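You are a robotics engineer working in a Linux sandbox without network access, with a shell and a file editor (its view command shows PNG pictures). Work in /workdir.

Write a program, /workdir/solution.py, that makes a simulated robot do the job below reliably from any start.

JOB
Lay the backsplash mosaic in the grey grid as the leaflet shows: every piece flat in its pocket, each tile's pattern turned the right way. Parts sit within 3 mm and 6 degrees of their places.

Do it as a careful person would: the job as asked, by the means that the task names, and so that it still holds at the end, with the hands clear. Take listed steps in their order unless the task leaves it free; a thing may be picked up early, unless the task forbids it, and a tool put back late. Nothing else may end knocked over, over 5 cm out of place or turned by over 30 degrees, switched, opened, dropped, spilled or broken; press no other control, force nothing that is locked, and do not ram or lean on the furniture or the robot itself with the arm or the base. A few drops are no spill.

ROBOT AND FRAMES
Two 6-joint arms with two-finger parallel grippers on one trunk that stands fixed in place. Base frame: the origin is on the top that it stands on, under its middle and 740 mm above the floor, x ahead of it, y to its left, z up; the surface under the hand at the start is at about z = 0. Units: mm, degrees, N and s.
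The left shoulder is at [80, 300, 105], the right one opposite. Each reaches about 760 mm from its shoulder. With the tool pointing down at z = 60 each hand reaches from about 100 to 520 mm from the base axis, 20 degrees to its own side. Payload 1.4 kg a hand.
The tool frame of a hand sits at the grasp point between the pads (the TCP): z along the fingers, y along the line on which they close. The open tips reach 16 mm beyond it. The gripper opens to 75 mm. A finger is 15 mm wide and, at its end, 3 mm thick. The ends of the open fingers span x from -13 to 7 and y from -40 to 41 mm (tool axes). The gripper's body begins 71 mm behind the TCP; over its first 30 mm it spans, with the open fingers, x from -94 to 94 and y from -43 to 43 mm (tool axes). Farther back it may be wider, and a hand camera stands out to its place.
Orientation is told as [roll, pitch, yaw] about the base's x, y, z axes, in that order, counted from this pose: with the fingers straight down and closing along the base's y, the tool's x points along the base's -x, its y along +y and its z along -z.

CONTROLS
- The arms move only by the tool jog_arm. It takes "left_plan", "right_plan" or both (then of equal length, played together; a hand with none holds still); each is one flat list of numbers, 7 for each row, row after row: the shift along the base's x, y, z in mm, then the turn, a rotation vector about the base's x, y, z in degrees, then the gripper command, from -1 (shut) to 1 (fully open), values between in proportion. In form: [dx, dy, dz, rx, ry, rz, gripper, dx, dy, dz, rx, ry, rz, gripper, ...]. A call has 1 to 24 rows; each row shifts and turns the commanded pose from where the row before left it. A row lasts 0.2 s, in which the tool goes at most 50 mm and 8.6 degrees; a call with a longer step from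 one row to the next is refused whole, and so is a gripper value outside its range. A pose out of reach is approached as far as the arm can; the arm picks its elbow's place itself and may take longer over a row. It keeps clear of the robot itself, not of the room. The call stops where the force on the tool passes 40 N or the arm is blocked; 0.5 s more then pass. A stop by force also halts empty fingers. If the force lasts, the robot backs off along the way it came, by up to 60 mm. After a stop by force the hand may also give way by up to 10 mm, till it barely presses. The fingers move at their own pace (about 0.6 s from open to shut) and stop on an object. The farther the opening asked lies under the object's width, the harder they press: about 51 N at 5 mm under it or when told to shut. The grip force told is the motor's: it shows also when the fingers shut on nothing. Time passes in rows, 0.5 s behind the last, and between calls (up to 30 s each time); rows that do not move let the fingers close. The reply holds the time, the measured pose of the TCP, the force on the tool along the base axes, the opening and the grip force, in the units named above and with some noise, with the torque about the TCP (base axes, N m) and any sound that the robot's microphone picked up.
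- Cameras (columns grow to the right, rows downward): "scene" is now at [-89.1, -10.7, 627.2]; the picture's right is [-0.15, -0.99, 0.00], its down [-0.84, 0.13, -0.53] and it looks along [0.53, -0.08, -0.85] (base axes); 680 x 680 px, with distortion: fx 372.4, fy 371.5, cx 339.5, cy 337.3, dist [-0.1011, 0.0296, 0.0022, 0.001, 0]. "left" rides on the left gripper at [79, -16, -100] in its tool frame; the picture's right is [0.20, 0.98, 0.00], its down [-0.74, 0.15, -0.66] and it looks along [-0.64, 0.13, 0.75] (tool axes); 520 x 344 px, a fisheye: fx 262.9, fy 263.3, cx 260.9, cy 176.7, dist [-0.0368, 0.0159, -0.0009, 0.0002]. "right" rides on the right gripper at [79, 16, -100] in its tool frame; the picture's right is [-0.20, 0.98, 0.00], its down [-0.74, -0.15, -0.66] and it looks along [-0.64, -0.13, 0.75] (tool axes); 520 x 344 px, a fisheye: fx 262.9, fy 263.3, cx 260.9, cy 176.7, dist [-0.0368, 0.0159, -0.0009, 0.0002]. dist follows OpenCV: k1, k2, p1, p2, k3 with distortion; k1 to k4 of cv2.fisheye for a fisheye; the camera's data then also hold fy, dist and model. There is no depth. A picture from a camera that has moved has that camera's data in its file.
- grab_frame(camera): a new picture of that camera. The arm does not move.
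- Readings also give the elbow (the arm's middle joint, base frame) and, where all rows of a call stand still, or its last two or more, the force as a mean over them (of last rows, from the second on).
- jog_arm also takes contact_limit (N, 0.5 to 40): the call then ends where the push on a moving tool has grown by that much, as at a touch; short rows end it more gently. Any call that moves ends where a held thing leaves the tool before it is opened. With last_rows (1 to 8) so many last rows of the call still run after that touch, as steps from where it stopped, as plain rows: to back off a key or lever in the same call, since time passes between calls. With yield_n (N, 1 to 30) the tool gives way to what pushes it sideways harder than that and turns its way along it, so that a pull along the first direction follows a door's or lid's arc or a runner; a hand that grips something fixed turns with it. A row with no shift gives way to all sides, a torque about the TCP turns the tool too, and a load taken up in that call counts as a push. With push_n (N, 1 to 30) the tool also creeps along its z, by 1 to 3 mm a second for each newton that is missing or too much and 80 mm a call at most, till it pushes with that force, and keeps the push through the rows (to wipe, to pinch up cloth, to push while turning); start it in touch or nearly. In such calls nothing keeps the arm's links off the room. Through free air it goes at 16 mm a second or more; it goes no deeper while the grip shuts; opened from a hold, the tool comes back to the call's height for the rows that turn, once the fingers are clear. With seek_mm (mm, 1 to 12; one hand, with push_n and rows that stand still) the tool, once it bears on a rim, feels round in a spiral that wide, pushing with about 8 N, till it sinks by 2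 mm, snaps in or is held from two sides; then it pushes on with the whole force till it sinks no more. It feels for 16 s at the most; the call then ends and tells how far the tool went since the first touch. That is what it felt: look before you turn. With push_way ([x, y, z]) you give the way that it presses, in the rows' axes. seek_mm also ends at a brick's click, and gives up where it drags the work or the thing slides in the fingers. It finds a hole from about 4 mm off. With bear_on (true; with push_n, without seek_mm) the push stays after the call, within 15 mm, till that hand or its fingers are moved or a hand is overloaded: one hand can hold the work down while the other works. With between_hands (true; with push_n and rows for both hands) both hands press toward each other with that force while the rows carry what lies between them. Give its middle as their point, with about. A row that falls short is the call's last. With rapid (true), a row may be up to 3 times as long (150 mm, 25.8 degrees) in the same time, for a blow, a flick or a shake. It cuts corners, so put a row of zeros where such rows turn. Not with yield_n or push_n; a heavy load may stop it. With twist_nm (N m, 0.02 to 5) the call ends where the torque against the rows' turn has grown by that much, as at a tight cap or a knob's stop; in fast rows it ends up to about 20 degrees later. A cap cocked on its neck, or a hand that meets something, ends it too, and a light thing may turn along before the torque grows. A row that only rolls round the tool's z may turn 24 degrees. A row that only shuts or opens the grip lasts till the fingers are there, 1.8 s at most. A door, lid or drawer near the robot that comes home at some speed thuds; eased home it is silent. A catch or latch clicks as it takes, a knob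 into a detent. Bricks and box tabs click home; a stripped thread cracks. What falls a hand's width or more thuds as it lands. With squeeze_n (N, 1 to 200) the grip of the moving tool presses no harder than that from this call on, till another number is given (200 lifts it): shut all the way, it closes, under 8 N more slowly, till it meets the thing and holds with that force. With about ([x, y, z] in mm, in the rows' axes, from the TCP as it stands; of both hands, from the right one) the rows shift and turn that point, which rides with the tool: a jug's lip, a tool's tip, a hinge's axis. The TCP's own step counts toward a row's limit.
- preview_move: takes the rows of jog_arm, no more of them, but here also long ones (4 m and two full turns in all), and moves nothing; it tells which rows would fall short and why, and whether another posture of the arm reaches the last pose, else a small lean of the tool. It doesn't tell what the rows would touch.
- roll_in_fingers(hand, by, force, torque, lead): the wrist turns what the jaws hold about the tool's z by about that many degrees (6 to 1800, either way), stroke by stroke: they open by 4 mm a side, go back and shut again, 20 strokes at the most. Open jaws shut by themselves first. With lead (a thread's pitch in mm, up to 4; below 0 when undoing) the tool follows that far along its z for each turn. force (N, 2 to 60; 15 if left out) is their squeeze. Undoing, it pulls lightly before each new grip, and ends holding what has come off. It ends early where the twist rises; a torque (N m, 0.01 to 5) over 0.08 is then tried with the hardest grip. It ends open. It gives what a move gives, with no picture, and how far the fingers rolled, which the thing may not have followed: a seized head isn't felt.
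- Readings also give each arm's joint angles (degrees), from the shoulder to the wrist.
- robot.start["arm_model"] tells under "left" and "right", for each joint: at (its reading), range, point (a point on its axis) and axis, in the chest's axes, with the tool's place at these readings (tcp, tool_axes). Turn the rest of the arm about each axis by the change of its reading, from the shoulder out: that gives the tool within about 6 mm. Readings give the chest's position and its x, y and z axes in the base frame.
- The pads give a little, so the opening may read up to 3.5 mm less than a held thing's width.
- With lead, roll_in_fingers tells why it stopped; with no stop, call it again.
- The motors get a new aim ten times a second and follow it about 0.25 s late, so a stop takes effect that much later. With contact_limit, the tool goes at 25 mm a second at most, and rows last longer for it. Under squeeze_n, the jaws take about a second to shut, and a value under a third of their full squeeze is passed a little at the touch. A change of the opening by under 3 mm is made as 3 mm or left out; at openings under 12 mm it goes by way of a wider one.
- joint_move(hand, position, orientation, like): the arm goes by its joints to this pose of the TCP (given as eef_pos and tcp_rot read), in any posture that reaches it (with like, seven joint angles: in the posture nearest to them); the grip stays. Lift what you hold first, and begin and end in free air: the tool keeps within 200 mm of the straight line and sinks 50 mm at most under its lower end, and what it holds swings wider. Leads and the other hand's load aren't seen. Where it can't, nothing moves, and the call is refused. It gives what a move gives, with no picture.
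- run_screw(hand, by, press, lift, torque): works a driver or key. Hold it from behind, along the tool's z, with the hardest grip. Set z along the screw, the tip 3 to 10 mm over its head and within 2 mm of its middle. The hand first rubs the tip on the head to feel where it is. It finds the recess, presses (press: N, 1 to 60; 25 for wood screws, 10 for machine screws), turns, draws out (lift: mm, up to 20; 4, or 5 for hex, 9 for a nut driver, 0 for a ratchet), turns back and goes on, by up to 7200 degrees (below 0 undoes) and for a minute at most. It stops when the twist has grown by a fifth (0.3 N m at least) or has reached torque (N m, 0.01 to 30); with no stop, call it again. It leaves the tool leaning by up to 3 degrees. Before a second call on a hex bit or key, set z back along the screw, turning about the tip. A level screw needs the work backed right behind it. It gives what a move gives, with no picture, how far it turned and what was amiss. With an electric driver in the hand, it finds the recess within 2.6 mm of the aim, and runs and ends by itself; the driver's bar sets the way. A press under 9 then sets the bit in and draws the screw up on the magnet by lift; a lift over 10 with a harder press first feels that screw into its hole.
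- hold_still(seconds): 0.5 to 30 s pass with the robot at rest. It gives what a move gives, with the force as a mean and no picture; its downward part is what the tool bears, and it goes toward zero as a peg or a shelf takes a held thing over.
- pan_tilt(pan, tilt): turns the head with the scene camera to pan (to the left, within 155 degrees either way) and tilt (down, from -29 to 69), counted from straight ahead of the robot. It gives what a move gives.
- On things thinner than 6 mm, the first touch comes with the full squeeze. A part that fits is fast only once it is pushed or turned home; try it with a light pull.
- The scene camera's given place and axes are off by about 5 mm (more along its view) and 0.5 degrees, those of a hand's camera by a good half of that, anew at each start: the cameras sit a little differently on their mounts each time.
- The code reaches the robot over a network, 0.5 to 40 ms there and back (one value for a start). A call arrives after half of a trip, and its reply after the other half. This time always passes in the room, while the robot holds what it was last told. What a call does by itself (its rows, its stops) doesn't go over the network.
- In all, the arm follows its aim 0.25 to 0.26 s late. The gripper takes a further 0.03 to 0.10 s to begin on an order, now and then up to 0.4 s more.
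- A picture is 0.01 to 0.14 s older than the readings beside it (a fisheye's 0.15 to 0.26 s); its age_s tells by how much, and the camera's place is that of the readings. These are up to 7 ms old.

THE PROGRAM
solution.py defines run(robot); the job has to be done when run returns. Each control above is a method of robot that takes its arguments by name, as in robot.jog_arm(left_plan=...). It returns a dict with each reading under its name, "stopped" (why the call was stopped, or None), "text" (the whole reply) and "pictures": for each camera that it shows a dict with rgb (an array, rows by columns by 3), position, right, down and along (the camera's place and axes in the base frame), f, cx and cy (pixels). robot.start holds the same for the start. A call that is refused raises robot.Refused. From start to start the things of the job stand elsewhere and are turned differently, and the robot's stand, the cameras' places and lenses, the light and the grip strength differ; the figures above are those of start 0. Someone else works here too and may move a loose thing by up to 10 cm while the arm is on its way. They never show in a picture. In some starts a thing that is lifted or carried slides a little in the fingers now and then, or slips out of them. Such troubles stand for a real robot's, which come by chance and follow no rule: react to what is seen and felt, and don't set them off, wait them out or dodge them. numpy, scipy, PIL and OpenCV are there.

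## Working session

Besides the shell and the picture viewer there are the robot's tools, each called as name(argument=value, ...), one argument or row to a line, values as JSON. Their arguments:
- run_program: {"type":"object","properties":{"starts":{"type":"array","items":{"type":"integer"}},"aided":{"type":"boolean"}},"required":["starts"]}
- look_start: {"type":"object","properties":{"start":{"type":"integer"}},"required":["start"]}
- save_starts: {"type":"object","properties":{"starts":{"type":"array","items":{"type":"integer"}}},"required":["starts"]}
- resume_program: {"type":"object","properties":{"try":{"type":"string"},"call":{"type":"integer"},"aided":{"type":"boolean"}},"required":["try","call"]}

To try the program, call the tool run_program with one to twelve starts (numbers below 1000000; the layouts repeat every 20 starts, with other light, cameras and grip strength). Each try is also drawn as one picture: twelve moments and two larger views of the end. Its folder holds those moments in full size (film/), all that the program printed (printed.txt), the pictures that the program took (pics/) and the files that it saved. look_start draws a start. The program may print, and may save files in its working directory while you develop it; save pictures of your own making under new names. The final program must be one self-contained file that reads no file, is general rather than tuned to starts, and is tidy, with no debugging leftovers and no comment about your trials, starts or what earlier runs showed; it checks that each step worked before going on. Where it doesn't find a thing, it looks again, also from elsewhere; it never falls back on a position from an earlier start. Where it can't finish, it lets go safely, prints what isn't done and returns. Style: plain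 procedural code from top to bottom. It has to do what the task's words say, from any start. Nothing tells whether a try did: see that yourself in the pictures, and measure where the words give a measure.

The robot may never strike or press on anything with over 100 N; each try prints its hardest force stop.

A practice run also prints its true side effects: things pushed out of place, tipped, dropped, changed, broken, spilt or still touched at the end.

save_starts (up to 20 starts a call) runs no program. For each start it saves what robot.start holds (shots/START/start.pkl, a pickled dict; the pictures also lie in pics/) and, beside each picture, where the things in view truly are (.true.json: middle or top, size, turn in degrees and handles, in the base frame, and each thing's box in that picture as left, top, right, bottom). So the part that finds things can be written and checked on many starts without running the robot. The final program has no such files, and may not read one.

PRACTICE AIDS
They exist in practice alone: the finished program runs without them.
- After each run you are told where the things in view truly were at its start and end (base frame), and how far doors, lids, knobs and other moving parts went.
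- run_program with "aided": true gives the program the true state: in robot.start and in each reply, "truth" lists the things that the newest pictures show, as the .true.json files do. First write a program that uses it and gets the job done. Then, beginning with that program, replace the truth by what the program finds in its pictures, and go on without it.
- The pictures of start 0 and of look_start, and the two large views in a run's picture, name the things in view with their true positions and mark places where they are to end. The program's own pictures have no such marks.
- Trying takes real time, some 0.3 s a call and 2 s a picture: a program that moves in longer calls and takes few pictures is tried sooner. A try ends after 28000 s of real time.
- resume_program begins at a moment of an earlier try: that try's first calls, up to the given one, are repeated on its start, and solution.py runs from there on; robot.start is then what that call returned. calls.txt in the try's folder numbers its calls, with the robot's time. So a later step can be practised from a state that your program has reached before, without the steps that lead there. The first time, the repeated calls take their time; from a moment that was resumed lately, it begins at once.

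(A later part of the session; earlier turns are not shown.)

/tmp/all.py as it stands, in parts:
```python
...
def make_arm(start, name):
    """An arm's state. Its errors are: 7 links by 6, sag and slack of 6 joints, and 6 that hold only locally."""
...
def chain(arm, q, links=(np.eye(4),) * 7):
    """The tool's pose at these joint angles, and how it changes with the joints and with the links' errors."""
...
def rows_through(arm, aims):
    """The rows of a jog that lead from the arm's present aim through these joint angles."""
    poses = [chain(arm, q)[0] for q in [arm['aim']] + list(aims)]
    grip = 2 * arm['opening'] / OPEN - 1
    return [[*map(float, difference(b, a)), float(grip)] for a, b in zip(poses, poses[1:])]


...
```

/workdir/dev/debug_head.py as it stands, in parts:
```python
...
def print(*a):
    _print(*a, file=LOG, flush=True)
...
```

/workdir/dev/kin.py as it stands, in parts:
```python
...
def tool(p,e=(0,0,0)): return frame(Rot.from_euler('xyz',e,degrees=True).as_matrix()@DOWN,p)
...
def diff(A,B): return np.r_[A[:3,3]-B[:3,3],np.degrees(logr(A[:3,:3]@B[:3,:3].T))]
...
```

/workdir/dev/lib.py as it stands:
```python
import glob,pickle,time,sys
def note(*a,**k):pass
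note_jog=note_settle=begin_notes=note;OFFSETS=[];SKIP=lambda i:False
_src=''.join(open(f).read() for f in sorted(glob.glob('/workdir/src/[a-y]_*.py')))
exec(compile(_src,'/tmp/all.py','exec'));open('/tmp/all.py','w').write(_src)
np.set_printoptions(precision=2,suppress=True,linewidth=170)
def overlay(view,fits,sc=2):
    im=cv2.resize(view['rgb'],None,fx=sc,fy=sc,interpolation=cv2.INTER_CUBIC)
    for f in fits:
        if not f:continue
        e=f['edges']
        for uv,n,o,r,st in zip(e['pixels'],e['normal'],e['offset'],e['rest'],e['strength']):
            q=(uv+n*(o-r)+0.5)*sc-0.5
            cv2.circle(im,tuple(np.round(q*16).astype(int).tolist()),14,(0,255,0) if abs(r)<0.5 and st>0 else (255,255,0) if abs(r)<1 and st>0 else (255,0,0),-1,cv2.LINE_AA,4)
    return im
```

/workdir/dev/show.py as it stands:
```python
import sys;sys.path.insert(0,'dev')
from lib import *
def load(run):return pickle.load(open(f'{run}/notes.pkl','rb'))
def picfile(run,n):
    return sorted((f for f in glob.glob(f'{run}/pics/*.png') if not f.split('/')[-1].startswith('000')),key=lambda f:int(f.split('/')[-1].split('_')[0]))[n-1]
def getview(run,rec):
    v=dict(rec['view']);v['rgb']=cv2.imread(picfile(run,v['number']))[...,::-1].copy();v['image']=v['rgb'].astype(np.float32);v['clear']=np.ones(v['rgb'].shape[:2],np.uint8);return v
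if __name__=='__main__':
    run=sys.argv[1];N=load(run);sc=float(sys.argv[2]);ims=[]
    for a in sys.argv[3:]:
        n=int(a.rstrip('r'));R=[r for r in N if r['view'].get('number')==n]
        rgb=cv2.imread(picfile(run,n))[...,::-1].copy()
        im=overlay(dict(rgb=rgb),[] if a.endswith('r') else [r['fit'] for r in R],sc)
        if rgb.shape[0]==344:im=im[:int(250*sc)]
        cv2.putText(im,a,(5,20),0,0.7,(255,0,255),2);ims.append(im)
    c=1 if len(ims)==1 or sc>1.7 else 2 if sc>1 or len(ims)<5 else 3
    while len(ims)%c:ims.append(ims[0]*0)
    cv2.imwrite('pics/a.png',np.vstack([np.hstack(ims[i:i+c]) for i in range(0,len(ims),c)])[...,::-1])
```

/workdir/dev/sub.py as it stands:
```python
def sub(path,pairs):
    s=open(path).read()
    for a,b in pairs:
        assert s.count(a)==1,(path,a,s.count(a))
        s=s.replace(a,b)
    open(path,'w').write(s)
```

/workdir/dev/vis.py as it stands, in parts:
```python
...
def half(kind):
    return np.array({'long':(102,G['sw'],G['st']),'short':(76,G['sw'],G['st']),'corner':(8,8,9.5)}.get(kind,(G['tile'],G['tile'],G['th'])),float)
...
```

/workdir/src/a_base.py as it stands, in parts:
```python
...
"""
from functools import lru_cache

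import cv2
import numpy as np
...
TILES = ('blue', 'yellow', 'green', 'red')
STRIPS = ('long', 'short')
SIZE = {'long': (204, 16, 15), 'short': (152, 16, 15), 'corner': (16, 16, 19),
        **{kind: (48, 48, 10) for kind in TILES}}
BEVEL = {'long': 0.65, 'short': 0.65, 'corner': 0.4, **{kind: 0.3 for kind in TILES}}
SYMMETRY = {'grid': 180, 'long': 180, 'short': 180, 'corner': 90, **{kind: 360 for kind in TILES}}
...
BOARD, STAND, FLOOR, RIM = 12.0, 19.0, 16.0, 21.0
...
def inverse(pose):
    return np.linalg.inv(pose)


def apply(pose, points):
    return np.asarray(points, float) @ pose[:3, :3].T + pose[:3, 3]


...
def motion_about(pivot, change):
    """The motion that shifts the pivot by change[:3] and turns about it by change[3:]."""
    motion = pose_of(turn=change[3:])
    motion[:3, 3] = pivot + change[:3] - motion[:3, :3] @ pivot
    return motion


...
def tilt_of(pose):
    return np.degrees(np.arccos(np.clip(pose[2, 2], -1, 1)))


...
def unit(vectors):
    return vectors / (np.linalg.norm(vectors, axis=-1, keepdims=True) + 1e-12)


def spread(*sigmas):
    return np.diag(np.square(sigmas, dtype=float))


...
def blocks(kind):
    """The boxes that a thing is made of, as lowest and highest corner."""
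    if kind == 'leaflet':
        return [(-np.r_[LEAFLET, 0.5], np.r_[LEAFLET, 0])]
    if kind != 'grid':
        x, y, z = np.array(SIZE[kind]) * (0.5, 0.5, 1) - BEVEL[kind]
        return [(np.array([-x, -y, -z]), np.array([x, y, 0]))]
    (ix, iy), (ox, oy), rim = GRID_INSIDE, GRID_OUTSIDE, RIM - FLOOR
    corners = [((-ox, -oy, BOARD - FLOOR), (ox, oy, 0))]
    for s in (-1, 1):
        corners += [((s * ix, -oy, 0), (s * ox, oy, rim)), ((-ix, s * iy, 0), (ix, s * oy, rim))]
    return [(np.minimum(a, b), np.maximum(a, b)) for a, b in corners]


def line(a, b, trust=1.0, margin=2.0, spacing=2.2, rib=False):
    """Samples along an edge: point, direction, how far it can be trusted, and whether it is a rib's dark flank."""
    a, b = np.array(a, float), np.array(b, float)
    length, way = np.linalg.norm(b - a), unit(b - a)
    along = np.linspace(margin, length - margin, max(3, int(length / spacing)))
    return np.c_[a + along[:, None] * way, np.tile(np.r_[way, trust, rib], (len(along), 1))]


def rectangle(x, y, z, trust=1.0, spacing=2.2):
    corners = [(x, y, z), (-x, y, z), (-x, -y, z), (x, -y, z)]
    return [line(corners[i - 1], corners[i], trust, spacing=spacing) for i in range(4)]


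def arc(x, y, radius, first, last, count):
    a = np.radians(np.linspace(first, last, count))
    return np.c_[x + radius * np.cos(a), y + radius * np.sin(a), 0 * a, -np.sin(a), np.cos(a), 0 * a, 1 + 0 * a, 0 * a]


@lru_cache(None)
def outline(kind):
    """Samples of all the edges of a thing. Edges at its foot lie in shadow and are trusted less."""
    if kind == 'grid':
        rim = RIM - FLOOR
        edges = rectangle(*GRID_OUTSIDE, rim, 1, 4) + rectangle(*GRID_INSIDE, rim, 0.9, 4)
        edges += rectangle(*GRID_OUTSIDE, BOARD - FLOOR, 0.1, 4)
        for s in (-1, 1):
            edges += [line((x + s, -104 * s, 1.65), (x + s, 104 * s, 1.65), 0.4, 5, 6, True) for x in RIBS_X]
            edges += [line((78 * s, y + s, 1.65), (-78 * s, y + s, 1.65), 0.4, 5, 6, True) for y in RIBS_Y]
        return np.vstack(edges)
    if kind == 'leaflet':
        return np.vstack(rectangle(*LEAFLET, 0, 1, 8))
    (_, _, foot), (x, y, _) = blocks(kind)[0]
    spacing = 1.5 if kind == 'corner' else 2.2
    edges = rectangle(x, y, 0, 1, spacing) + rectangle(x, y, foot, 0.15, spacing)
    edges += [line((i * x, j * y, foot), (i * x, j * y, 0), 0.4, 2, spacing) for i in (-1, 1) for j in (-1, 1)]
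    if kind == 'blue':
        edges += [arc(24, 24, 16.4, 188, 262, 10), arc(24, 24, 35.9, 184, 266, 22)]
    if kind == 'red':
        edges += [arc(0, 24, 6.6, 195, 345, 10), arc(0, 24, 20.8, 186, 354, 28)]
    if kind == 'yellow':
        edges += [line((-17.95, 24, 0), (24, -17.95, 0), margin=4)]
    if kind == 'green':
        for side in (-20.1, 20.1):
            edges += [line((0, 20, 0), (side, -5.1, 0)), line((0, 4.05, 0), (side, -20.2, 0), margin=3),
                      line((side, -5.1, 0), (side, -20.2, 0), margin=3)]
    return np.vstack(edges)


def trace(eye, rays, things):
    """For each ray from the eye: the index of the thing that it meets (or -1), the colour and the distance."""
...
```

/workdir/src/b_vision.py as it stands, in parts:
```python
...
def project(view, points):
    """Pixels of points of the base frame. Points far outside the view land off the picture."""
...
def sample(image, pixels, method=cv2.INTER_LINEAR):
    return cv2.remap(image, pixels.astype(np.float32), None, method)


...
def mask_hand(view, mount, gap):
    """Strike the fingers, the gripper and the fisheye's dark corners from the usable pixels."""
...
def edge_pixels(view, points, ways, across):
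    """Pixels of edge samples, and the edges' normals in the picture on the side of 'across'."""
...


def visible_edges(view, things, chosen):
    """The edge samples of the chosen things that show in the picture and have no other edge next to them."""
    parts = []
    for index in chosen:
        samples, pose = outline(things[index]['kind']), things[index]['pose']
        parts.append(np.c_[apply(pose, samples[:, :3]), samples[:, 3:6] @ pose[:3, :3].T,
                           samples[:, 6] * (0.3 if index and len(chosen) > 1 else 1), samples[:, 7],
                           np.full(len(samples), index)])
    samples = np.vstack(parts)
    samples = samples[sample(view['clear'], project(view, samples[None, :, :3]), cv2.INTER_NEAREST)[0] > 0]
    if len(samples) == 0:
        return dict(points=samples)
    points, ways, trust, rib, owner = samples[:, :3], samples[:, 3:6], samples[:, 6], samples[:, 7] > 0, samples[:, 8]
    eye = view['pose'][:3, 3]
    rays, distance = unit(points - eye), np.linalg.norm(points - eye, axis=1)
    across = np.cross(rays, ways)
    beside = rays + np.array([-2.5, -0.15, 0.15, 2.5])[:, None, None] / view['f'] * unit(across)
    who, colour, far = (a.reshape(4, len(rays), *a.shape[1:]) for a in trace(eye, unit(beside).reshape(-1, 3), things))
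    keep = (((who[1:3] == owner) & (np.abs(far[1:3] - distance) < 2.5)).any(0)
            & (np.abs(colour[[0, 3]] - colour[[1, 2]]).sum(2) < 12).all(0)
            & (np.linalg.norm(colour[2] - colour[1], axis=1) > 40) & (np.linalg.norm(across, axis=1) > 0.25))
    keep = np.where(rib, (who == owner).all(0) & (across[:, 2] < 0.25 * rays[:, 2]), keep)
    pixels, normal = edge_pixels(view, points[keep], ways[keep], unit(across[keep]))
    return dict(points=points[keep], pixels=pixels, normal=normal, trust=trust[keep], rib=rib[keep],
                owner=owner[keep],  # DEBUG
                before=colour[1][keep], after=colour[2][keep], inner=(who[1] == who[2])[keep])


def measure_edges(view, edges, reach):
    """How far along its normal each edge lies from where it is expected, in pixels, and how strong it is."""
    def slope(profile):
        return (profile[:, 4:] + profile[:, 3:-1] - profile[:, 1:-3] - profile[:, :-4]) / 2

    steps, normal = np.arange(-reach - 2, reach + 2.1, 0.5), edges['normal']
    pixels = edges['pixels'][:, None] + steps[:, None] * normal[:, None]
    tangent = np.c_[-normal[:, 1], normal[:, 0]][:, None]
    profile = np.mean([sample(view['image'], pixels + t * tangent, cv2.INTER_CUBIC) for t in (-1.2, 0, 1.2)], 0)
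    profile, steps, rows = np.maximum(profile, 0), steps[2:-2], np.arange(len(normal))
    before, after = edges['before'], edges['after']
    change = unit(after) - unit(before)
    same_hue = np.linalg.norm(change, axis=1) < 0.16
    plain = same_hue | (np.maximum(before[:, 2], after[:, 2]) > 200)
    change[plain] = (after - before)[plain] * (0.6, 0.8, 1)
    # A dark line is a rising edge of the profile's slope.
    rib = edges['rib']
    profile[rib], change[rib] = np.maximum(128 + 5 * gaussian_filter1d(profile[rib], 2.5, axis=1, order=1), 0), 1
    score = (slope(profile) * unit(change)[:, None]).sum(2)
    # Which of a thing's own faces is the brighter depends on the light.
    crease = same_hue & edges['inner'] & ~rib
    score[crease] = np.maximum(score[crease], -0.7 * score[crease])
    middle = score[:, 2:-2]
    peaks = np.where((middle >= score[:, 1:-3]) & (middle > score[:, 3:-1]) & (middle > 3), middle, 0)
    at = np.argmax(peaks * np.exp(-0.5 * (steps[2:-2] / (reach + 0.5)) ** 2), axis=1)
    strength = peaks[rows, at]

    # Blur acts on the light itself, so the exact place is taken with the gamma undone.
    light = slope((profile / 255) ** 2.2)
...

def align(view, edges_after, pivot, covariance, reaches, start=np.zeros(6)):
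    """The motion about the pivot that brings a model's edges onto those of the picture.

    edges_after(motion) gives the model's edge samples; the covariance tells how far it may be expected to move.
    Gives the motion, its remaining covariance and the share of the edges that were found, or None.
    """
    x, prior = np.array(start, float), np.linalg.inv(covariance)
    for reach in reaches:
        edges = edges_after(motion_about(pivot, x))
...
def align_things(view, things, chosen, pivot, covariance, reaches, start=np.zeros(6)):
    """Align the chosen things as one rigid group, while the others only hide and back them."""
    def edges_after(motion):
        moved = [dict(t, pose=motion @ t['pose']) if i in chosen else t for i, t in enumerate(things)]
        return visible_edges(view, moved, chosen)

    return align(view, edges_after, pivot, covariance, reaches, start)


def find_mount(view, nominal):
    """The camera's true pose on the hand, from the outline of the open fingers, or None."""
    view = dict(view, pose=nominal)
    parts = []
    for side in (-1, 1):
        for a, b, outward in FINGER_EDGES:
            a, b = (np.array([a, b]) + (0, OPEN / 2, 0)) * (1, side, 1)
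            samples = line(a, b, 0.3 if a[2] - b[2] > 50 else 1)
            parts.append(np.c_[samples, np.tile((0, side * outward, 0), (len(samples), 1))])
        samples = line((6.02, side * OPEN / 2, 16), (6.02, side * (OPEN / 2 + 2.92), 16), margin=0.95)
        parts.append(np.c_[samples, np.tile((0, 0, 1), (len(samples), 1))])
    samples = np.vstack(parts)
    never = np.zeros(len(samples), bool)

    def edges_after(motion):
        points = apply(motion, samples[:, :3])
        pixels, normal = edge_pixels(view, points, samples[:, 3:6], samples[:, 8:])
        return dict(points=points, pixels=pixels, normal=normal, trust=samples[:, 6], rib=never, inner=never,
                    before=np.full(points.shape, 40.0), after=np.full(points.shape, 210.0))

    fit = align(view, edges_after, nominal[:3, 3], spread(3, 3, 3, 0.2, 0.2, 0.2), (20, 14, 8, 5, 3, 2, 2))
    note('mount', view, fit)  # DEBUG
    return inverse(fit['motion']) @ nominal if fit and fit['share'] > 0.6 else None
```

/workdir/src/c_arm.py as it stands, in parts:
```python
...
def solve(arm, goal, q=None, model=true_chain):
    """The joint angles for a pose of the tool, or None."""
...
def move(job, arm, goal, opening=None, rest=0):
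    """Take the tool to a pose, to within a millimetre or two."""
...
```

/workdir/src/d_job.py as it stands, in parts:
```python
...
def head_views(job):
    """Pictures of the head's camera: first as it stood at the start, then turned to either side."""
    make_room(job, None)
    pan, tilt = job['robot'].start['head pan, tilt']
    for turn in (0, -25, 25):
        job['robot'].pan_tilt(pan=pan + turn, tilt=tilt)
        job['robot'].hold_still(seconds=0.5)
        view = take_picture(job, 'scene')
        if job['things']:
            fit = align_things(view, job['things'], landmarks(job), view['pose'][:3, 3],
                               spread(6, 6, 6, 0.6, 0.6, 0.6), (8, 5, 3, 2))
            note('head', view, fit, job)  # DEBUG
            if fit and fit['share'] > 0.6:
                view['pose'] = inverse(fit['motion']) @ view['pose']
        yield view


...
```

```bash
cd /workdir && sed -n 200,202p runs/009_start22/calls.txt | cut -c1-400; cat > dev/an19.py <<'E'
import sys;sys.path.insert(0,'dev')
from lib import *
np.set_printoptions(precision=2,suppress=True,linewidth=200)
L=np.array([0.07,0.22,0.1,0.33,0.4,0.55]);data=[]
for run in ('runs/009_start22','runs/009_start23','runs/009_start21'):
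  S=int(run.split('start')[1])%20;st=pickle.load(open(f'shots/{S}/start.pkl','rb'))
  for name in('left','right'):
    arm=make_arm(st,name)
    J=[j for j in pickle.load(open(run+'/jogs.pkl','rb')) if j['arm']==name];rows=[];obs=[];seq=[];seg=0
    for j in J+[{}]:
        same='error' in j and seq and np.allclose(j['goal'],seq[-1]['goal'])
        if seq and not same:
            r=np.mean([s['aims'][-1]-s['q']-s['way']*L for s in seq],0);P,Jm,_=chain(arm,seq[0]['q'])
            if np.abs(seq[-1]['error'][:3]).max()<1.5:obs.append((seg,len(rows),Jm@r))
            seq=[]
        if not j:break
        arm['aim']=j['aim0'];rows+=[r[:6] for r in rows_through(arm,j['aims'])]
        if 'error' in j:seq.append(j)
        if j['stopped'] or np.abs(j['aims'][-1]-j['q']).max()>=5:seg+=1
    data.append((np.array(rows),obs))
pickle.dump(data,open('/tmp/drift.pkl','wb'))
def test(fn,cols):
    X=[];Y=[]
    for rows,obs in data:
        c=np.cumsum(fn(rows),0)
        for a,b in zip(obs,obs[2:]):
            if a[0]==b[0]:X.append((c[b[1]-1]-c[a[1]-1])[cols]);Y.append((b[2]-a[2])[cols])
    X=np.ravel(X);Y=np.ravel(Y);return np.corrcoef(X,Y)[0,1].round(2),(X@Y/(X@X)).round(2)
for q in(0.01,0.02,0.05,0.1,0.2,0.5):print('pos',q,test(lambda r:r-np.round(r/q)*q,slice(0,3)))
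for q in(0.0057296,0.0086,0.0085944,0.01,0.057296,0.086,0.085944,0.1):print('rot',q,test(lambda r:r-np.round(r/q)*q,slice(3,6)))
for rows,obs in data:
    print(len(rows),[ (n,np.sqrt(np.mean([(b[2]-a[2])**2 for a,b in zip(obs,obs[n:]) if a[0]==b[0]],0))) for n in(1,8)])
E
python3 dev/an19.py
```

```text
200 368.3 s jog_arm
201 369.3 s jog_arm
202 369.3 s preview_move
pos 0.01 (np.float64(0.01), np.float64(-0.03))
pos 0.02 (np.float64(0.17), np.float64(2.17))
pos 0.05 (np.float64(-0.15), np.float64(-0.69))
pos 0.1 (np.float64(0.42), np.float64(0.95))
pos 0.2 (np.float64(-0.04), np.float64(-0.05))
pos 0.5 (np.float64(-0.0), np.float64(-0.0))
rot 0.0057296 (np.float64(-0.01), np.float64(-0.12))
rot 0.0086 (np.float64(-0.02), np.float64(-0.14))
rot 0.0085944 (np.float64(0.02), np.float64(0.2))
rot 0.01 (np.float64(0.03), np.float64(0.17))
rot 0.057296 (np.float64(0.05), np.float64(0.05))
rot 0.086 (np.float64(-0.02), np.float64(-0.01))
rot 0.085944 (np.float64(-0.02), np.float64(-0.01))
rot 0.1 (np.float64(0.04), np.float64(0.02))
1819 [(1, array([0.61, 0.68, 0.82, 0.16, 0.2 , 0.19])), (8, array([1.88, 1.6 , 0.78, 0.18, 0.15, 0.49]))]
5595 [(1, array([1.17, 0.94, 0.84, 0.48, 0.43, 0.2 ])), (8, array([1.89, 1.52, 1.36, 0.33, 0.52, 0.26]))]
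3560 [(1, array([0.78, 1.03, 1.55, 0.29, 0.23, 0.13])), (8, array([1.23, 0.96, 1.48, 0.23, 0.24, 0.13]))]
3387 [(1, array([0.58, 0.61, 0.76, 0.16, 0.2 , 0.12])), (8, array([1.04, 1.37, 1.04, 0.18, 0.25, 0.15]))]
3102 [(1, array([0.48, 0.83, 0.86, 0.25, 0.23, 0.11])), (8, array([1.57, 0.9 , 1.33, 0.25, 0.2 , 0.12]))]
5325 [(1, array([0.55, 1.01, 1.24, 0.29, 0.22, 0.2 ])), (8, array([0.97, 1.33, 1.6 , 0.35, 0.21, 0.22]))]
```

```bash
cd /workdir && for n in 47 93 387 630; do sed -n "$((n-2)),$((n+6))p" runs/009_start30/log.txt | grep -v "settle\|STOP" | cut -c1-150; echo; done; python3 dev/show.py runs/009_start30 1.0 17r 27r 96r 161r 162r 163r
```

```text
   FAILED
   FALLEN [401.33  79.84  55.25] 0.0
     #17 grid (0.99, 284) [-0.61 -1.09  0.13 -0.11  0.03 -0.18]
   locate blue 0.8 1.0 [ 3.51  2.88  2.4  -0.29  0.55 -6.53] 28.4 (np.float64(0.99), np.float64(28.9))
blue piece at (52, 78) ('left', -14, 90, 0, 6.5) [231. 162.] t 143.1 # 17
     #18 grid (0.96, 223) [ 0.47  0.4  -0.02  0.21 -0.26  0.19]

   FAILED
   FALLEN [ 403.92 -374.26   55.64] 0.0
     #27 grid (0.98, 98) [-0.21 -0.52 -0.35  0.01  0.13 -0.04]
   locate yellow 0.91 0.99 [-2.46 -3.65  2.63 -0.05  0.9  -2.36] 28.6 (np.float64(0.99), np.float64(28.7))
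yellow piece at (52, 26) ('right', 0, 270, 0, 3.0) [ 228. -374.] t 228.6 # 27
     #28 grid (0.97, 71) [-0.22 -0.3  -0.32 -0.15  0.14 -0.05]

   FAILED
   FALLEN [ 401.43 -369.41   56.81] 0.0
     #96 grid None None
     #96 grid None None
   locate yellow 0.92 1.0 [-1.33 -7.65  2.25  0.45  0.27 -4.11] 28.2 (np.float64(1.0), np.float64(28.5))
yellow piece at (-52, -26) ('right', 0, 90, 0, 2.8) [ 400. -377.] t 741.0 # 96

   close 0.98 [ 1.44 -1.11  1.18 -0.09 -0.06  0.25] [ 325.42 -458.71   35.4 ] 0.1
   FAILED
   FALLEN [ 363.2  -412.01   62.87] 0.0
     #161 grid (0.95, 106) [ 0.38 -0.15  0.31  0.02 -0.06 -0.02]
   locate short 0.8 0.94 [-10.26  -7.3   -9.6    0.57  -0.37   1.07] 21.4 (np.float64(0.91), np.float64(26.1))
short piece at (0, -114) ('right', 0, 0, 0, 1.7) [ 349. -419.] t 1131.1 # 161
     #162 grid (0.97, 141) [-0.97  0.54 -0.26 -0.02  0.15  0.11]
```

View /workdir/pics/a.png

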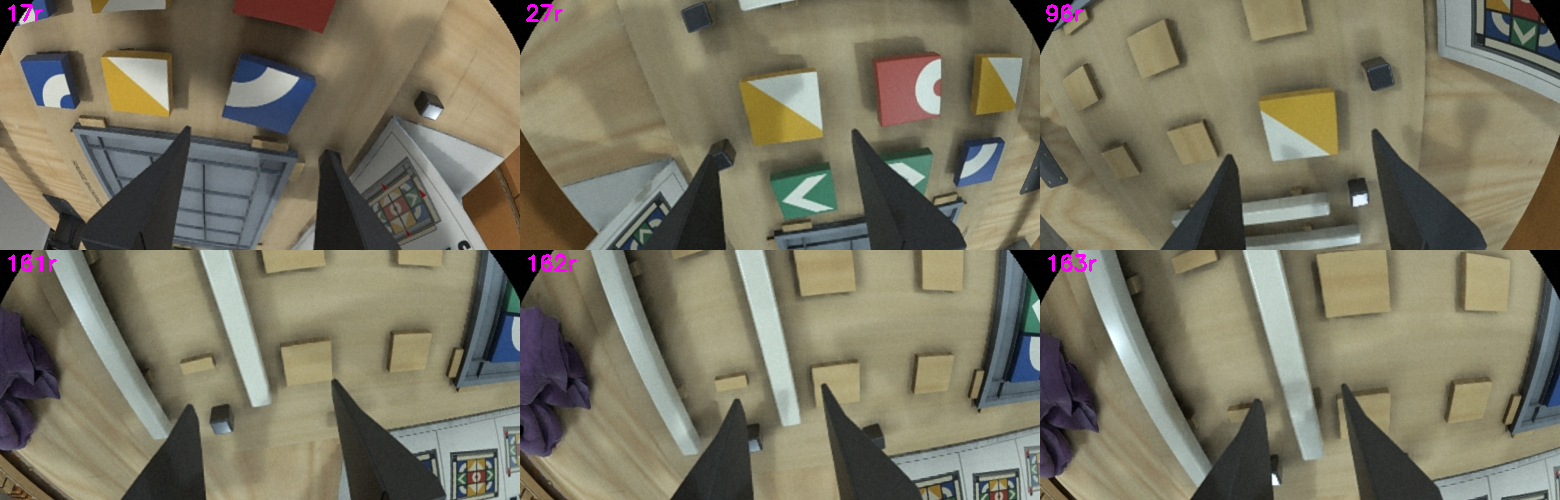

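```bash
cd /workdir && cp -r src src_v2 && cat > solution.py <<'E'
import numpy as np
def run(robot):
    def show(tag, r):
        print(tag, r['left_eef_pos'], r['left_tcp_rot'], r['stopped'], '|', [l[:260] for l in r['text'].splitlines() if 'short' in l or 'command' in l or 'reach' in l])
    def go(rows, tag):
        r = robot.jog_arm(left_plan=[float(v) for row in rows for v in list(row) + [1]]); show(tag, r); return r
    Z = [0] * 6
    go([[0, 0, 20, 0, 0, 0]] * 3 + [Z] * 2, 'up')
    for k in range(4):
        r = robot.jog_arm(left_plan=[float(v) for row in [[0, 0, 0, 0, 0, 0.34], [0, 0, 0, 0, 0, 0.34], [0, 0, 0, 0, 0, -0.66]] * 8 for v in list(row) + [1]])
    show('rot: exact 0.64, rounded to 0.1 -3.2', r)
    go([[0, 30, 0, 0, 0, 0]] * 5 + [Z] * 2, 'out')
    go([[-10, 40, 0, 0, 0, 0]] * 10 + [Z] * 2, 'beyond reach')
    go([[10, -40, 0, 0, 0, 0]] * 10 + [Z] * 2, 'back')
    go([[-40, -15, 0, 0, 0, 0]] * 8 + [Z] * 2, 'into the body')
    go([[40, 15, 0, 0, 0, 0]] * 8 + [Z] * 2, 'back')
E
```

```text
(no output)
```

run_program(
  starts=[0],
  aided=true,
)

```text
start 0: the program ran to its end; ended at 31 s after 10 calls; force stops 0; side effects: none; picture: runs/010_start0/film.png
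truly, at the start (base frame, mm): blue tile middle [180.0, 125.0, 24.0], turned -93.0 degrees; yellow tile middle [180.0, -335.0, 24.0], turned -178.0 degrees; yellow tile middle [265.0, 205.0, 24.0], turned -89.0 degrees; blue tile middle [180.0, -255.0, 24.0], turned -92.0 degrees; green tile middle [350.0, -255.0, 24.0], turned -87.0 degrees; red tile middle [265.0, -335.0, 24.0], turned 93.0 degrees; red tile middle [350.0, 205.0, 24.0], turned -2.0 degrees; green tile middle [265.0, -255.0, 24.0], turned 89.0 degrees; blue tile middle [180.0, 205.0, 24.0], turned -177.0 degrees; yellow tile middle [265.0, 125.0, 24.0], turned -1.0 degrees; yellow tile middle [350.0, -335.0, 24.0], turned 179.0 degrees; blue tile middle [350.0, 125.0, 24.0], turned 88.0 degrees; long border strip middle [285.0, 330.0, 27.0], turned 0.0 degrees; short border strip middle [285.0, 280.0, 27.0], turned 0.0 degrees; long border strip middle [285.0, -460.0, 27.0], turned 0.0 degrees; short border strip middle [285.0, -410.0, 27.0], turned 0.0 degrees
truly, at the end (base frame, mm): blue tile middle [180.0, 125.0, 24.0], turned -93.0 degrees; yellow tile middle [180.0, -335.0, 24.0], turned -178.0 degrees; yellow tile middle [265.0, 205.0, 24.0], turned -89.0 degrees; blue tile middle [180.0, -255.0, 24.0], turned -92.0 degrees; green tile middle [350.0, -255.0, 24.0], turned -87.0 degrees; red tile middle [265.0, -335.0, 24.0], turned 93.0 degrees; red tile middle [350.0, 205.0, 24.0], turned -2.0 degrees; green tile middle [265.0, -255.0, 24.0], turned 89.0 degrees; blue tile middle [180.0, 205.0, 24.0], turned -177.0 degrees; yellow tile middle [265.0, 125.0, 24.0], turned -1.0 degrees; yellow tile middle [350.0, -335.0, 24.0], turned 179.0 degrees; blue tile middle [350.0, 125.0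, 24.0], turned 88.0 degrees; long border strip middle [285.0, 330.0, 27.0], turned 0.0 degrees; short border strip middle [285.0, 280.0, 27.0], turned 0.0 degrees; long border strip middle [285.0, -460.0, 27.0], turned 0.0 degrees; short border strip middle [285.0, -410.0, 27.0], turned 0.0 degrees
up [403.6, 295.7, 155.1] [-0.6, -1.7, 0.5] None | ['left hand out of reach, approached as far as the arm can: row 3 (row 3: joint 4 at its end (1 is at the shoulder); short by 21.0 mm and 0.0 degrees)']
rot: exact 0.64, rounded to 0.1 -3.2 [402.4, 296.2, 154.6] [-0.5, -1.5, 0.9] None | []
out [402.1, 378.1, 152.9] [-0.1, -2.1, 2.1] None | ['left hand out of reach, approached as far as the arm can: row 3 (row 3: joint 4 at its end (1 is at the shoulder); short by 11.0 mm and 0.0 degrees)']
beyond reach [377.9, 468.1, 150.8] [0.4, -2.1, 2.0] None | ['left hand out of reach, approached as far as the arm can: row 3 (row 3: joint 4 at its end (1 is at the shoulder); short by 31.0 mm and 0.0 degrees)']
back [423.4, 285.3, 150.1] [-0.6, -2.9, 0.3] None | ['left hand out of reach, approached as far as the arm can: row 5 (row 5: joint 4 at its end (1 is at the shoulder); short by 21.0 mm and 0.0 degrees)']
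into the body [97.9, 165.0, 149.6] [-0.6, -1.4, 0.6] None | []
back [419.3, 288.2, 150.0] [0.2, -2.5, 1.9] None | []
```

```bash
cd /workdir && cat > /tmp/e1.py <<'E'
import sys;sys.path.insert(0,'dev')
from sub import sub
sub('src/a_base.py',[
("BEVEL = {'long': 0.65, 'short': 0.65, 'corner': 0.4, **{kind: 0.3 for kind in TILES}}",
 "ROUNDING = {'long': 1.5, 'short': 1.5, 'corner': 1.0, **{kind: 0.7 for kind in TILES}}"),
("""        x, y, z = np.array(SIZE[kind]) * (0.5, 0.5, 1) - BEVEL[kind]
""","""        x, y, z = np.array(SIZE[kind]) * (0.5, 0.5, 1)
"""),
('''def line(a, b, trust=1.0, margin=2.0, spacing=2.2, rib=False):
    """Samples along an edge: point, direction, how far it can be trusted, and whether it is a rib's dark flank."""
    a, b = np.array(a, float), np.array(b, float)
    length, way = np.linalg.norm(b - a), unit(b - a)
    along = np.linspace(margin, length - margin, max(3, int(length / spacing)))
    return np.c_[a + along[:, None] * way, np.tile(np.r_[way, trust, rib], (len(along), 1))]
''','''def line(a, b, trust=1.0, margin=2.0, spacing=2.2, rib=False, bulge=(0, 0, 0)):
    """Samples along an edge: point, direction, bulge, how far it can be trusted, and whether it is a rib's flank.

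    The points of a rounded edge lie on its axis, and the bulge leads from there to the middle of the rounding.
    """
    a, b = np.array(a, float), np.array(b, float)
    length, way = np.linalg.norm(b - a), unit(b - a)
    along = np.linspace(margin, length - margin, max(3, int(length / spacing)))
    return np.c_[a + along[:, None] * way, np.tile(np.r_[way, bulge, trust, rib], (len(along), 1))]
'''),
('''    return np.c_[x + radius * np.cos(a), y + radius * np.sin(a), 0 * a, -np.sin(a), np.cos(a), 0 * a, 1 + 0 * a, 0 * a]
''','''    return np.c_[x + radius * np.cos(a), y + radius * np.sin(a), 0 * a, -np.sin(a), np.cos(a),
                 np.tile((0, 0, 0, 0, 1, 0), (count, 1))]
'''),
('''    (_, _, foot), (x, y, _) = blocks(kind)[0]
    spacing = 1.5 if kind == 'corner' else 2.2
    edges = rectangle(x, y, 0, 1, spacing) + rectangle(x, y, foot, 0.15, spacing)
    edges += [line((i * x, j * y, foot), (i * x, j * y, 0), 0.4, 2, spacing) for i in (-1, 1) for j in (-1, 1)]
''','''    half, middle, edges = np.array(SIZE[kind]) / 2 - ROUNDING[kind], (0, 0, -SIZE[kind][2] / 2), []
    for axis, i, j in product(range(3), (-1, 1), (-1, 1)):
        way, side = np.roll((1, 0, 0), axis), np.roll((0, i, j), axis)
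        edges.append(line(middle + half * (side - way), middle + half * (side + way), (0.15, 0.4, 1)[side[2] + 1],
                          1.2, 2.2 if half @ way > 10 else 1.2, bulge=ROUNDING[kind] * unit(side)))
'''),
("from functools import lru_cache\n","from functools import lru_cache\nfrom itertools import product\n"),
])
s=open('src/b_vision.py').read()
a=s.index('def visible_edges');b=s.index('def measure_edges')
s=s[:a]+'''def edge_samples(eye, thing):
    """A thing's edge samples in the base frame: point, direction, rounding, trust and streak.

    A streak is an edge that shows as a line: 1 for a rib's dark flank, -1 for the glint on a corner piece.
    """
    samples, pose = outline(thing['kind']), thing['pose']
    points, trust, streak = apply(pose, samples[:, :3]), samples[:, 9], samples[:, 10]
    ways, bulge = samples[:, 3:6] @ pose[:3, :3].T, samples[:, 6:9] @ pose[:3, :3].T
    # A rounded edge is seen where the rays graze it, or else as a crease along its middle.
    across, radius = unit(np.cross(points - eye, ways)), np.linalg.norm(bulge, axis=1)
    sideways = (across * bulge).sum(1)
    crease = np.abs(sideways) < np.sqrt(0.5) * radius
    front = ~crease | (((points - eye) * bulge).sum(1) < 0)
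    points = points + np.where(crease[:, None], bulge, across * (np.sign(sideways) * radius)[:, None])
    if thing['kind'] == 'corner':
        streak = -1.0 * (crease & (trust == 1))
    if thing['kind'] in STRIPS:
        trust = np.where(crease, 0.15, trust)
    return np.c_[points, ways, radius, trust, streak][front]


def visible_edges(view, things, chosen):
    """The edge samples of the chosen things that show in the picture and can't be mistaken for their neighbours."""
    eye = view['pose'][:3, 3]
    parts = [edge_samples(eye, things[index]) for index in chosen]
    samples = np.c_[np.vstack(parts), np.repeat(chosen, [len(part) for part in parts])]
    samples = samples[sample(view['clear'], project(view, samples[None, :, :3]), cv2.INTER_NEAREST)[0] > 0]
    if len(samples) == 0:
        return dict(points=samples)
    points, ways, (radius, trust, streak, owner) = samples[:, :3], samples[:, 3:6], samples[:, 6:].T
    rays, distance = unit(points - eye), np.linalg.norm(points - eye, axis=1)
    across = np.cross(rays, ways)
    steps = np.array([-5, -2.5, -0.15, 0, 0.15, 2.5, 5])[:, None]
    fan = unit(rays + (steps / view['f'] + 0.45 * np.sign(steps) * radius / distance)[..., None] * unit(across))
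    who, colour, far = (a.reshape(7, len(rays), *a.shape[1:]) for a in trace(eye, fan.reshape(-1, 3), things))
    # Beside a piece, the grid's floor lies in shadow.
    colour[(who == 0) & (owner > 0) & (eye[2] + far * fan[..., 2] < RIM - 0.5)] *= 0.5
    change, beside = colour[4] - colour[2], np.diff(colour, axis=0)[[0, 1, 4, 5]]
    contrast = np.linalg.norm(change, axis=1)
    distinct = ((np.linalg.norm(beside[1:3], axis=2) < 0.5 * contrast).all(0)
                & ((beside * change).sum(2) < 0.6 * contrast ** 2).all(0) & (contrast > 40))
    shows = (far[3] > distance - 4) & (who[[2, 4]] == owner).any(0) & (np.linalg.norm(across, axis=1) > 0.25)
    facing = (streak < 0) | (across[:, 2] < 0.25 * rays[:, 2])
    keep = shows & np.where(streak == 0, distinct, (who[1:6] == owner).all(0) & facing)
    pixels, normal = edge_pixels(view, points[keep], ways[keep], unit(across[keep]))
    trust = trust * np.where((owner > 0) & (len(chosen) > 1), 0.3, 1)
    return dict(points=points[keep], pixels=pixels, normal=normal, trust=trust[keep], streak=streak[keep],
                owner=owner[keep],  # DEBUG
                before=colour[2][keep], after=colour[4][keep], inner=(who[2] == who[4])[keep])


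'''+s[b:]
a=s.index('def align(');b=s.index('def find_mount')
s=s[:a]+'''def edge_equations(view, edges, reach, pivot):
    """For each edge sample: how it moves with a motion about the pivot, its offset, strength and trust."""
    points = edges['points']
    if len(points) == 0:
        return np.zeros((0, 9))
    moved = project(view, points + 0.1 * np.eye(3)[:, None]) - edges['pixels']
    gradient = (moved * edges['normal']).sum(2).T / 0.1
    offset, strength = measure_edges(view, edges, reach)
    return np.c_[gradient, np.radians(np.cross(points - pivot, gradient)), offset, strength, edges['trust']]


def align(views, edges_after, pivot, covariance, reaches, start=np.zeros(6)):
    """The motion about the pivot that brings a model's edges onto those of the pictures.

    edges_after(view, motion) gives the model's edge samples; the covariance tells how far it may be expected to move.
    Gives the motion, its remaining covariance and the number and share of the edges that were found, or None.
    """
    x, prior = np.array(start, float), np.linalg.inv(covariance)
    for reach in reaches:
        edges = [edges_after(view, motion_about(pivot, x)) for view in views]
        table = np.vstack([edge_equations(*seen, reach, pivot + x[:3]) for seen in zip(views, edges)])
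        if len(table) < 6:
            return None
        design, (offset, strength, trust) = table[:, :6], table[:, 6:].T
        # Neighbouring samples share their errors, hence the large variance of a single one.
        certainty = trust / (0.8 ** 2 + (10 / (strength + 1e-3)) ** 2)
        # From afar, only the clearest edges can be told from their neighbours.
        certainty *= trust == 1 if reach > 6 else 1
        change = np.zeros(6)
        for width in np.geomspace(reach, max(0.6, reach / 4), 5):
            weight = certainty / (1 + ((offset - design @ change) / width) ** 2) ** 2
            information = design.T @ (design * weight[:, None]) + prior
            change = np.linalg.solve(information, design.T @ (weight * offset) - prior @ x)
        x = x + change
    found = (np.abs(offset - design @ change) < 1) & (strength > 0)
    return dict(motion=motion_about(pivot, x), covariance=np.linalg.inv(information), count=int(found.sum()),
                edges=dict(offset=offset, rest=offset - design @ change, strength=strength, **{k: np.concatenate([e[k] for e in edges if k in e]) for k in ('pixels', 'normal', 'trust')}, view=np.repeat([v.get('number', 0) for v in views], [len(e['points']) for e in edges])), x=x,  # DEBUG
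                share=np.average(found, weights=trust))


def align_things(views, things, chosen, pivot, covariance, reaches, start=np.zeros(6)):
    """Align the chosen things as one rigid group, while the others only hide and back them."""
    def edges_after(view, motion):
        moved = [dict(t, pose=motion @ t['pose']) if i in chosen else t for i, t in enumerate(things)]
        return visible_edges(view, moved, chosen)

    return align(views, edges_after, pivot, covariance, reaches, start)


'''+s[b:]
open('src/b_vision.py','w').write(s)
sub('src/b_vision.py',[
("""    # A dark line is a rising edge of the profile's slope.
    rib = edges['rib']
    profile[rib], change[rib] = np.maximum(128 + 5 * gaussian_filter1d(profile[rib], 2.5, axis=1, order=1), 0), 1
""","""    # A dark line is a rising edge of the profile's slope, a bright line a falling one.
    streak = edges['streak'] != 0
    profile[streak] = np.maximum(128 + 5 * gaussian_filter1d(profile[streak], 2.5, axis=1, order=1), 0)
    change[streak] = edges['streak'][streak, None]
"""),
("crease = same_hue & edges['inner'] & ~rib","crease = same_hue & edges['inner'] & ~streak"),
("""    def edges_after(motion):
        points = apply(motion, samples[:, :3])
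        pixels, normal = edge_pixels(view, points, samples[:, 3:6], samples[:, 8:])
        return dict(points=points, pixels=pixels, normal=normal, trust=samples[:, 6], rib=never, inner=never,
""","""    def edges_after(view, motion):
        points = apply(motion, samples[:, :3])
        pixels, normal = edge_pixels(view, points, samples[:, 3:6], samples[:, 11:])
        return dict(points=points, pixels=pixels, normal=normal, trust=samples[:, 9], streak=never, inner=never,
"""),
("fit = align(view, edges_after, nominal","fit = align([view], edges_after, nominal"),
])
sub('src/c_arm.py',[("align_things(view, job","align_things([view], job")])
s=open('src/d_job.py').read().replace('align_things(view, ','align_things([view], ');open('src/d_job.py','w').write(s)
E
python3 /tmp/e1.py
cat > dev/cases.py <<'E'
# cases from recorded runs: (run, picture number, stage, kind, view, things, index of piece, arm)
import sys;sys.path.insert(0,'dev')
from show import *
import re
def cases(run,want):
    N=load(run);byn={}
    for r in N:byn.setdefault(r['view'].get('number'),[]).append(r)
    n=0;done=set();head='';k=0
    for l in open(run+'/log.txt'):
        if 'piece at' in l and not l.startswith('NO'):head=l.strip();k=0
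        m=re.match(r'\s+#(\d+) grid',l)
        if m:n=int(m[1]);continue
        m=re.match(r'\s+(locate|close|hand|SEAT)',l)
        if not m or n in done:continue
        done.add(n);stage=m[1];kind=head.split()[0]
        if stage=='hand':k+=1
        R=[r for r in byn[n] if r['tag']==kind];G=[r for r in byn[n] if r['tag']=='grid']
        if not R or not want(stage,kind):continue
        v=getview(run,R[0]);arm=G[-1]['arm'];mask_hand(v,arm['mount'],arm['gap'])
        things=[dict(t) for t in R[0]['things']];tool=v['pose']@inverse(arm['mount'])
        i=min((i for i,t in enumerate(things) if t['kind']==kind and not t['pocket']),key=lambda i:np.linalg.norm(things[i]['pose'][:3,3]-tool[:3,3]))
        yield dict(run=run,n=n,stage=stage,kind=kind,view=v,things=things,i=i,tool=tool,arm=arm,head=head,k=k,line=l.strip(),located=bool(G[-1]['fit'] and G[-1]['fit']['share']>0.8))
def fit(c,pose,cov,reaches,views=None):
    th=[dict(t,pose=pose) if i==c['i'] else t for i,t in enumerate(c['things'])]
    f=align_things(views or [c['view']],th,[c['i']],pose[:3,3],cov,reaches)
    return (f['motion']@pose,f['share'],f) if f else (pose,0,None)
RUNS=sorted(glob.glob('runs/009_*'))
E
cat > dev/v1.py <<'E'
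import sys;sys.path.insert(0,'dev')
from cases import *
import lib
group=sys.argv[1];kinds=dict(tile=TILES,strip=STRIPS,cube=('corner',))[group]
C=[]
for run in RUNS:
    for c in cases(run,lambda s,k:s=='close' and k in kinds):
        p=c['things'][c['i']]['pose'];z=31 if group=='cube' else STAND+SIZE[c['kind']][2]
        if c['located'] and abs(p[2,3]-z)<1.5 and tilt_of(p)<1.5:c['z']=z;c['view'].pop('rgb');C.append(c)
print(len(C))
for r in map(float,sys.argv[2:]):
    for k in kinds:lib.ROUNDING[k]=r
    lib.outline.cache_clear();D=[]
    for c in C:
        p=c['things'][c['i']]['pose'];q,share,f=fit(c,p,spread(6,6,8,3,3,3),(6,4,2,2,2))
        D.append((q[2,3]-c['z'],tilt_of(q),share,f['count'] if f else 0))
    D=np.array(D);print(r,'mean',D.mean(0),'median',np.median(D,0),'sd',D.std(0))
E
python3 dev/v1.py tile 0.3 0.7 1.2 & python3 dev/v1.py strip 1 1.5 2 3; python3 dev/v1.py cube 0.6 1 1.5; wait
```

```text
19
1.0 mean [  1.78   1.57   0.96 144.26] median [  1.68   1.11   0.97 128.  ] sd [ 1.57  1.09  0.02 30.09]
1.5 mean [  1.69   2.58   0.97 156.16] median [  1.88   2.93   0.97 173.  ] sd [ 2.45  1.55  0.03 28.8 ]
2.0 mean [  2.51   3.65   0.96 169.  ] median [  2.89   3.96   0.97 174.  ] sd [ 2.3   1.38  0.03 17.5 ]
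3.0 mean [ -0.68   1.59   0.93 152.74] median [ -0.63   1.35   0.93 150.  ] sd [ 2.8   1.1   0.02 13.1 ]
15
0.6 mean [-5.71  1.73  0.8  74.  ] median [-5.54  1.73  0.88 76.  ] sd [ 2.88  0.93  0.21 16.24]
1.0 mean [-4.21  1.72  0.81 69.2 ] median [-4.7   1.68  0.92 75.  ] sd [ 3.1   0.87  0.22 17.1 ]
1.5 mean [-3.26  1.63  0.81 62.67] median [-3.22  1.68  0.9  67.  ] sd [ 2.78  0.8   0.22 16.58]
68
0.3 mean [ -0.5    0.64   0.96 147.62] median [ -0.43   0.57   0.97 142.5 ] sd [ 0.72  0.44  0.03 18.07]
0.7 mean [ -0.12   0.59   0.97 148.15] median [ -0.11   0.52   0.97 143.5 ] sd [ 0.68  0.41  0.03 18.42]
1.2 mean [  0.33   0.63   0.97 141.38] median [  0.36   0.57   0.97 137.5 ] sd [ 0.68  0.45  0.03 18.87]
```

```bash
cd /workdir && cat >> dev/cases.py <<'E'
def tile_image(c,f,sc,half,centre=None,text='',view=None):
    v=view or c['view'];rgb=(255*(v['image']/255)**0.75).astype(np.uint8)
    if f and 'view' in f['edges']:
        m=f['edges']['view']==v['number'];f=dict(edges={k:a[m] for k,a in f['edges'].items()})
    im=overlay(dict(rgb=rgb),[f],sc)
    u,w=project(v,centre if centre is not None else apply(c['things'][c['i']]['pose'],(0,0,-6)))
    u=int(np.clip(u,half[0],520-half[0]));w=int(np.clip(w,half[1],344-half[1]))
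    im=im[int((w-half[1])*sc):,int((u-half[0])*sc):][:int(2*half[1]*sc),:int(2*half[0]*sc)].copy()
    cv2.putText(im,f"{c['run'][-2:]}:{c['n']} {text}",(3,14),0,0.45,(255,0,255),1);return im
def sheet(ims,cols):
    h=min(i.shape[0] for i in ims);w=min(i.shape[1] for i in ims);ims=[i[:h,:w] for i in ims]
    while len(ims)%cols:ims.append(ims[0]*0)
    cv2.imwrite('pics/a.png',np.vstack([np.hstack(ims[i:i+cols]) for i in range(0,len(ims),cols)])[...,::-1])
E
cat > dev/v2.py <<'E'
import sys;sys.path.insert(0,'dev')
from cases import *
import lib
lib.ROUNDING['corner']=1.2
ims=[]
for run in RUNS:
    for c in list(cases(run,lambda s,k:s=='close' and k=='corner'))[:5:2]:
        p=c['things'][c['i']]['pose'];q,share,f=fit(c,p,spread(3,3,0.05,.1,.1,3),(6,4,2,2,2))
        ims.append(tile_image(c,f,5,(26,30),text=f'{share:.2f} z{p[2,3]:.0f}'))
sheet(ims[:18],6)
E
python3 dev/v2.py
```

```text
(no output)
```

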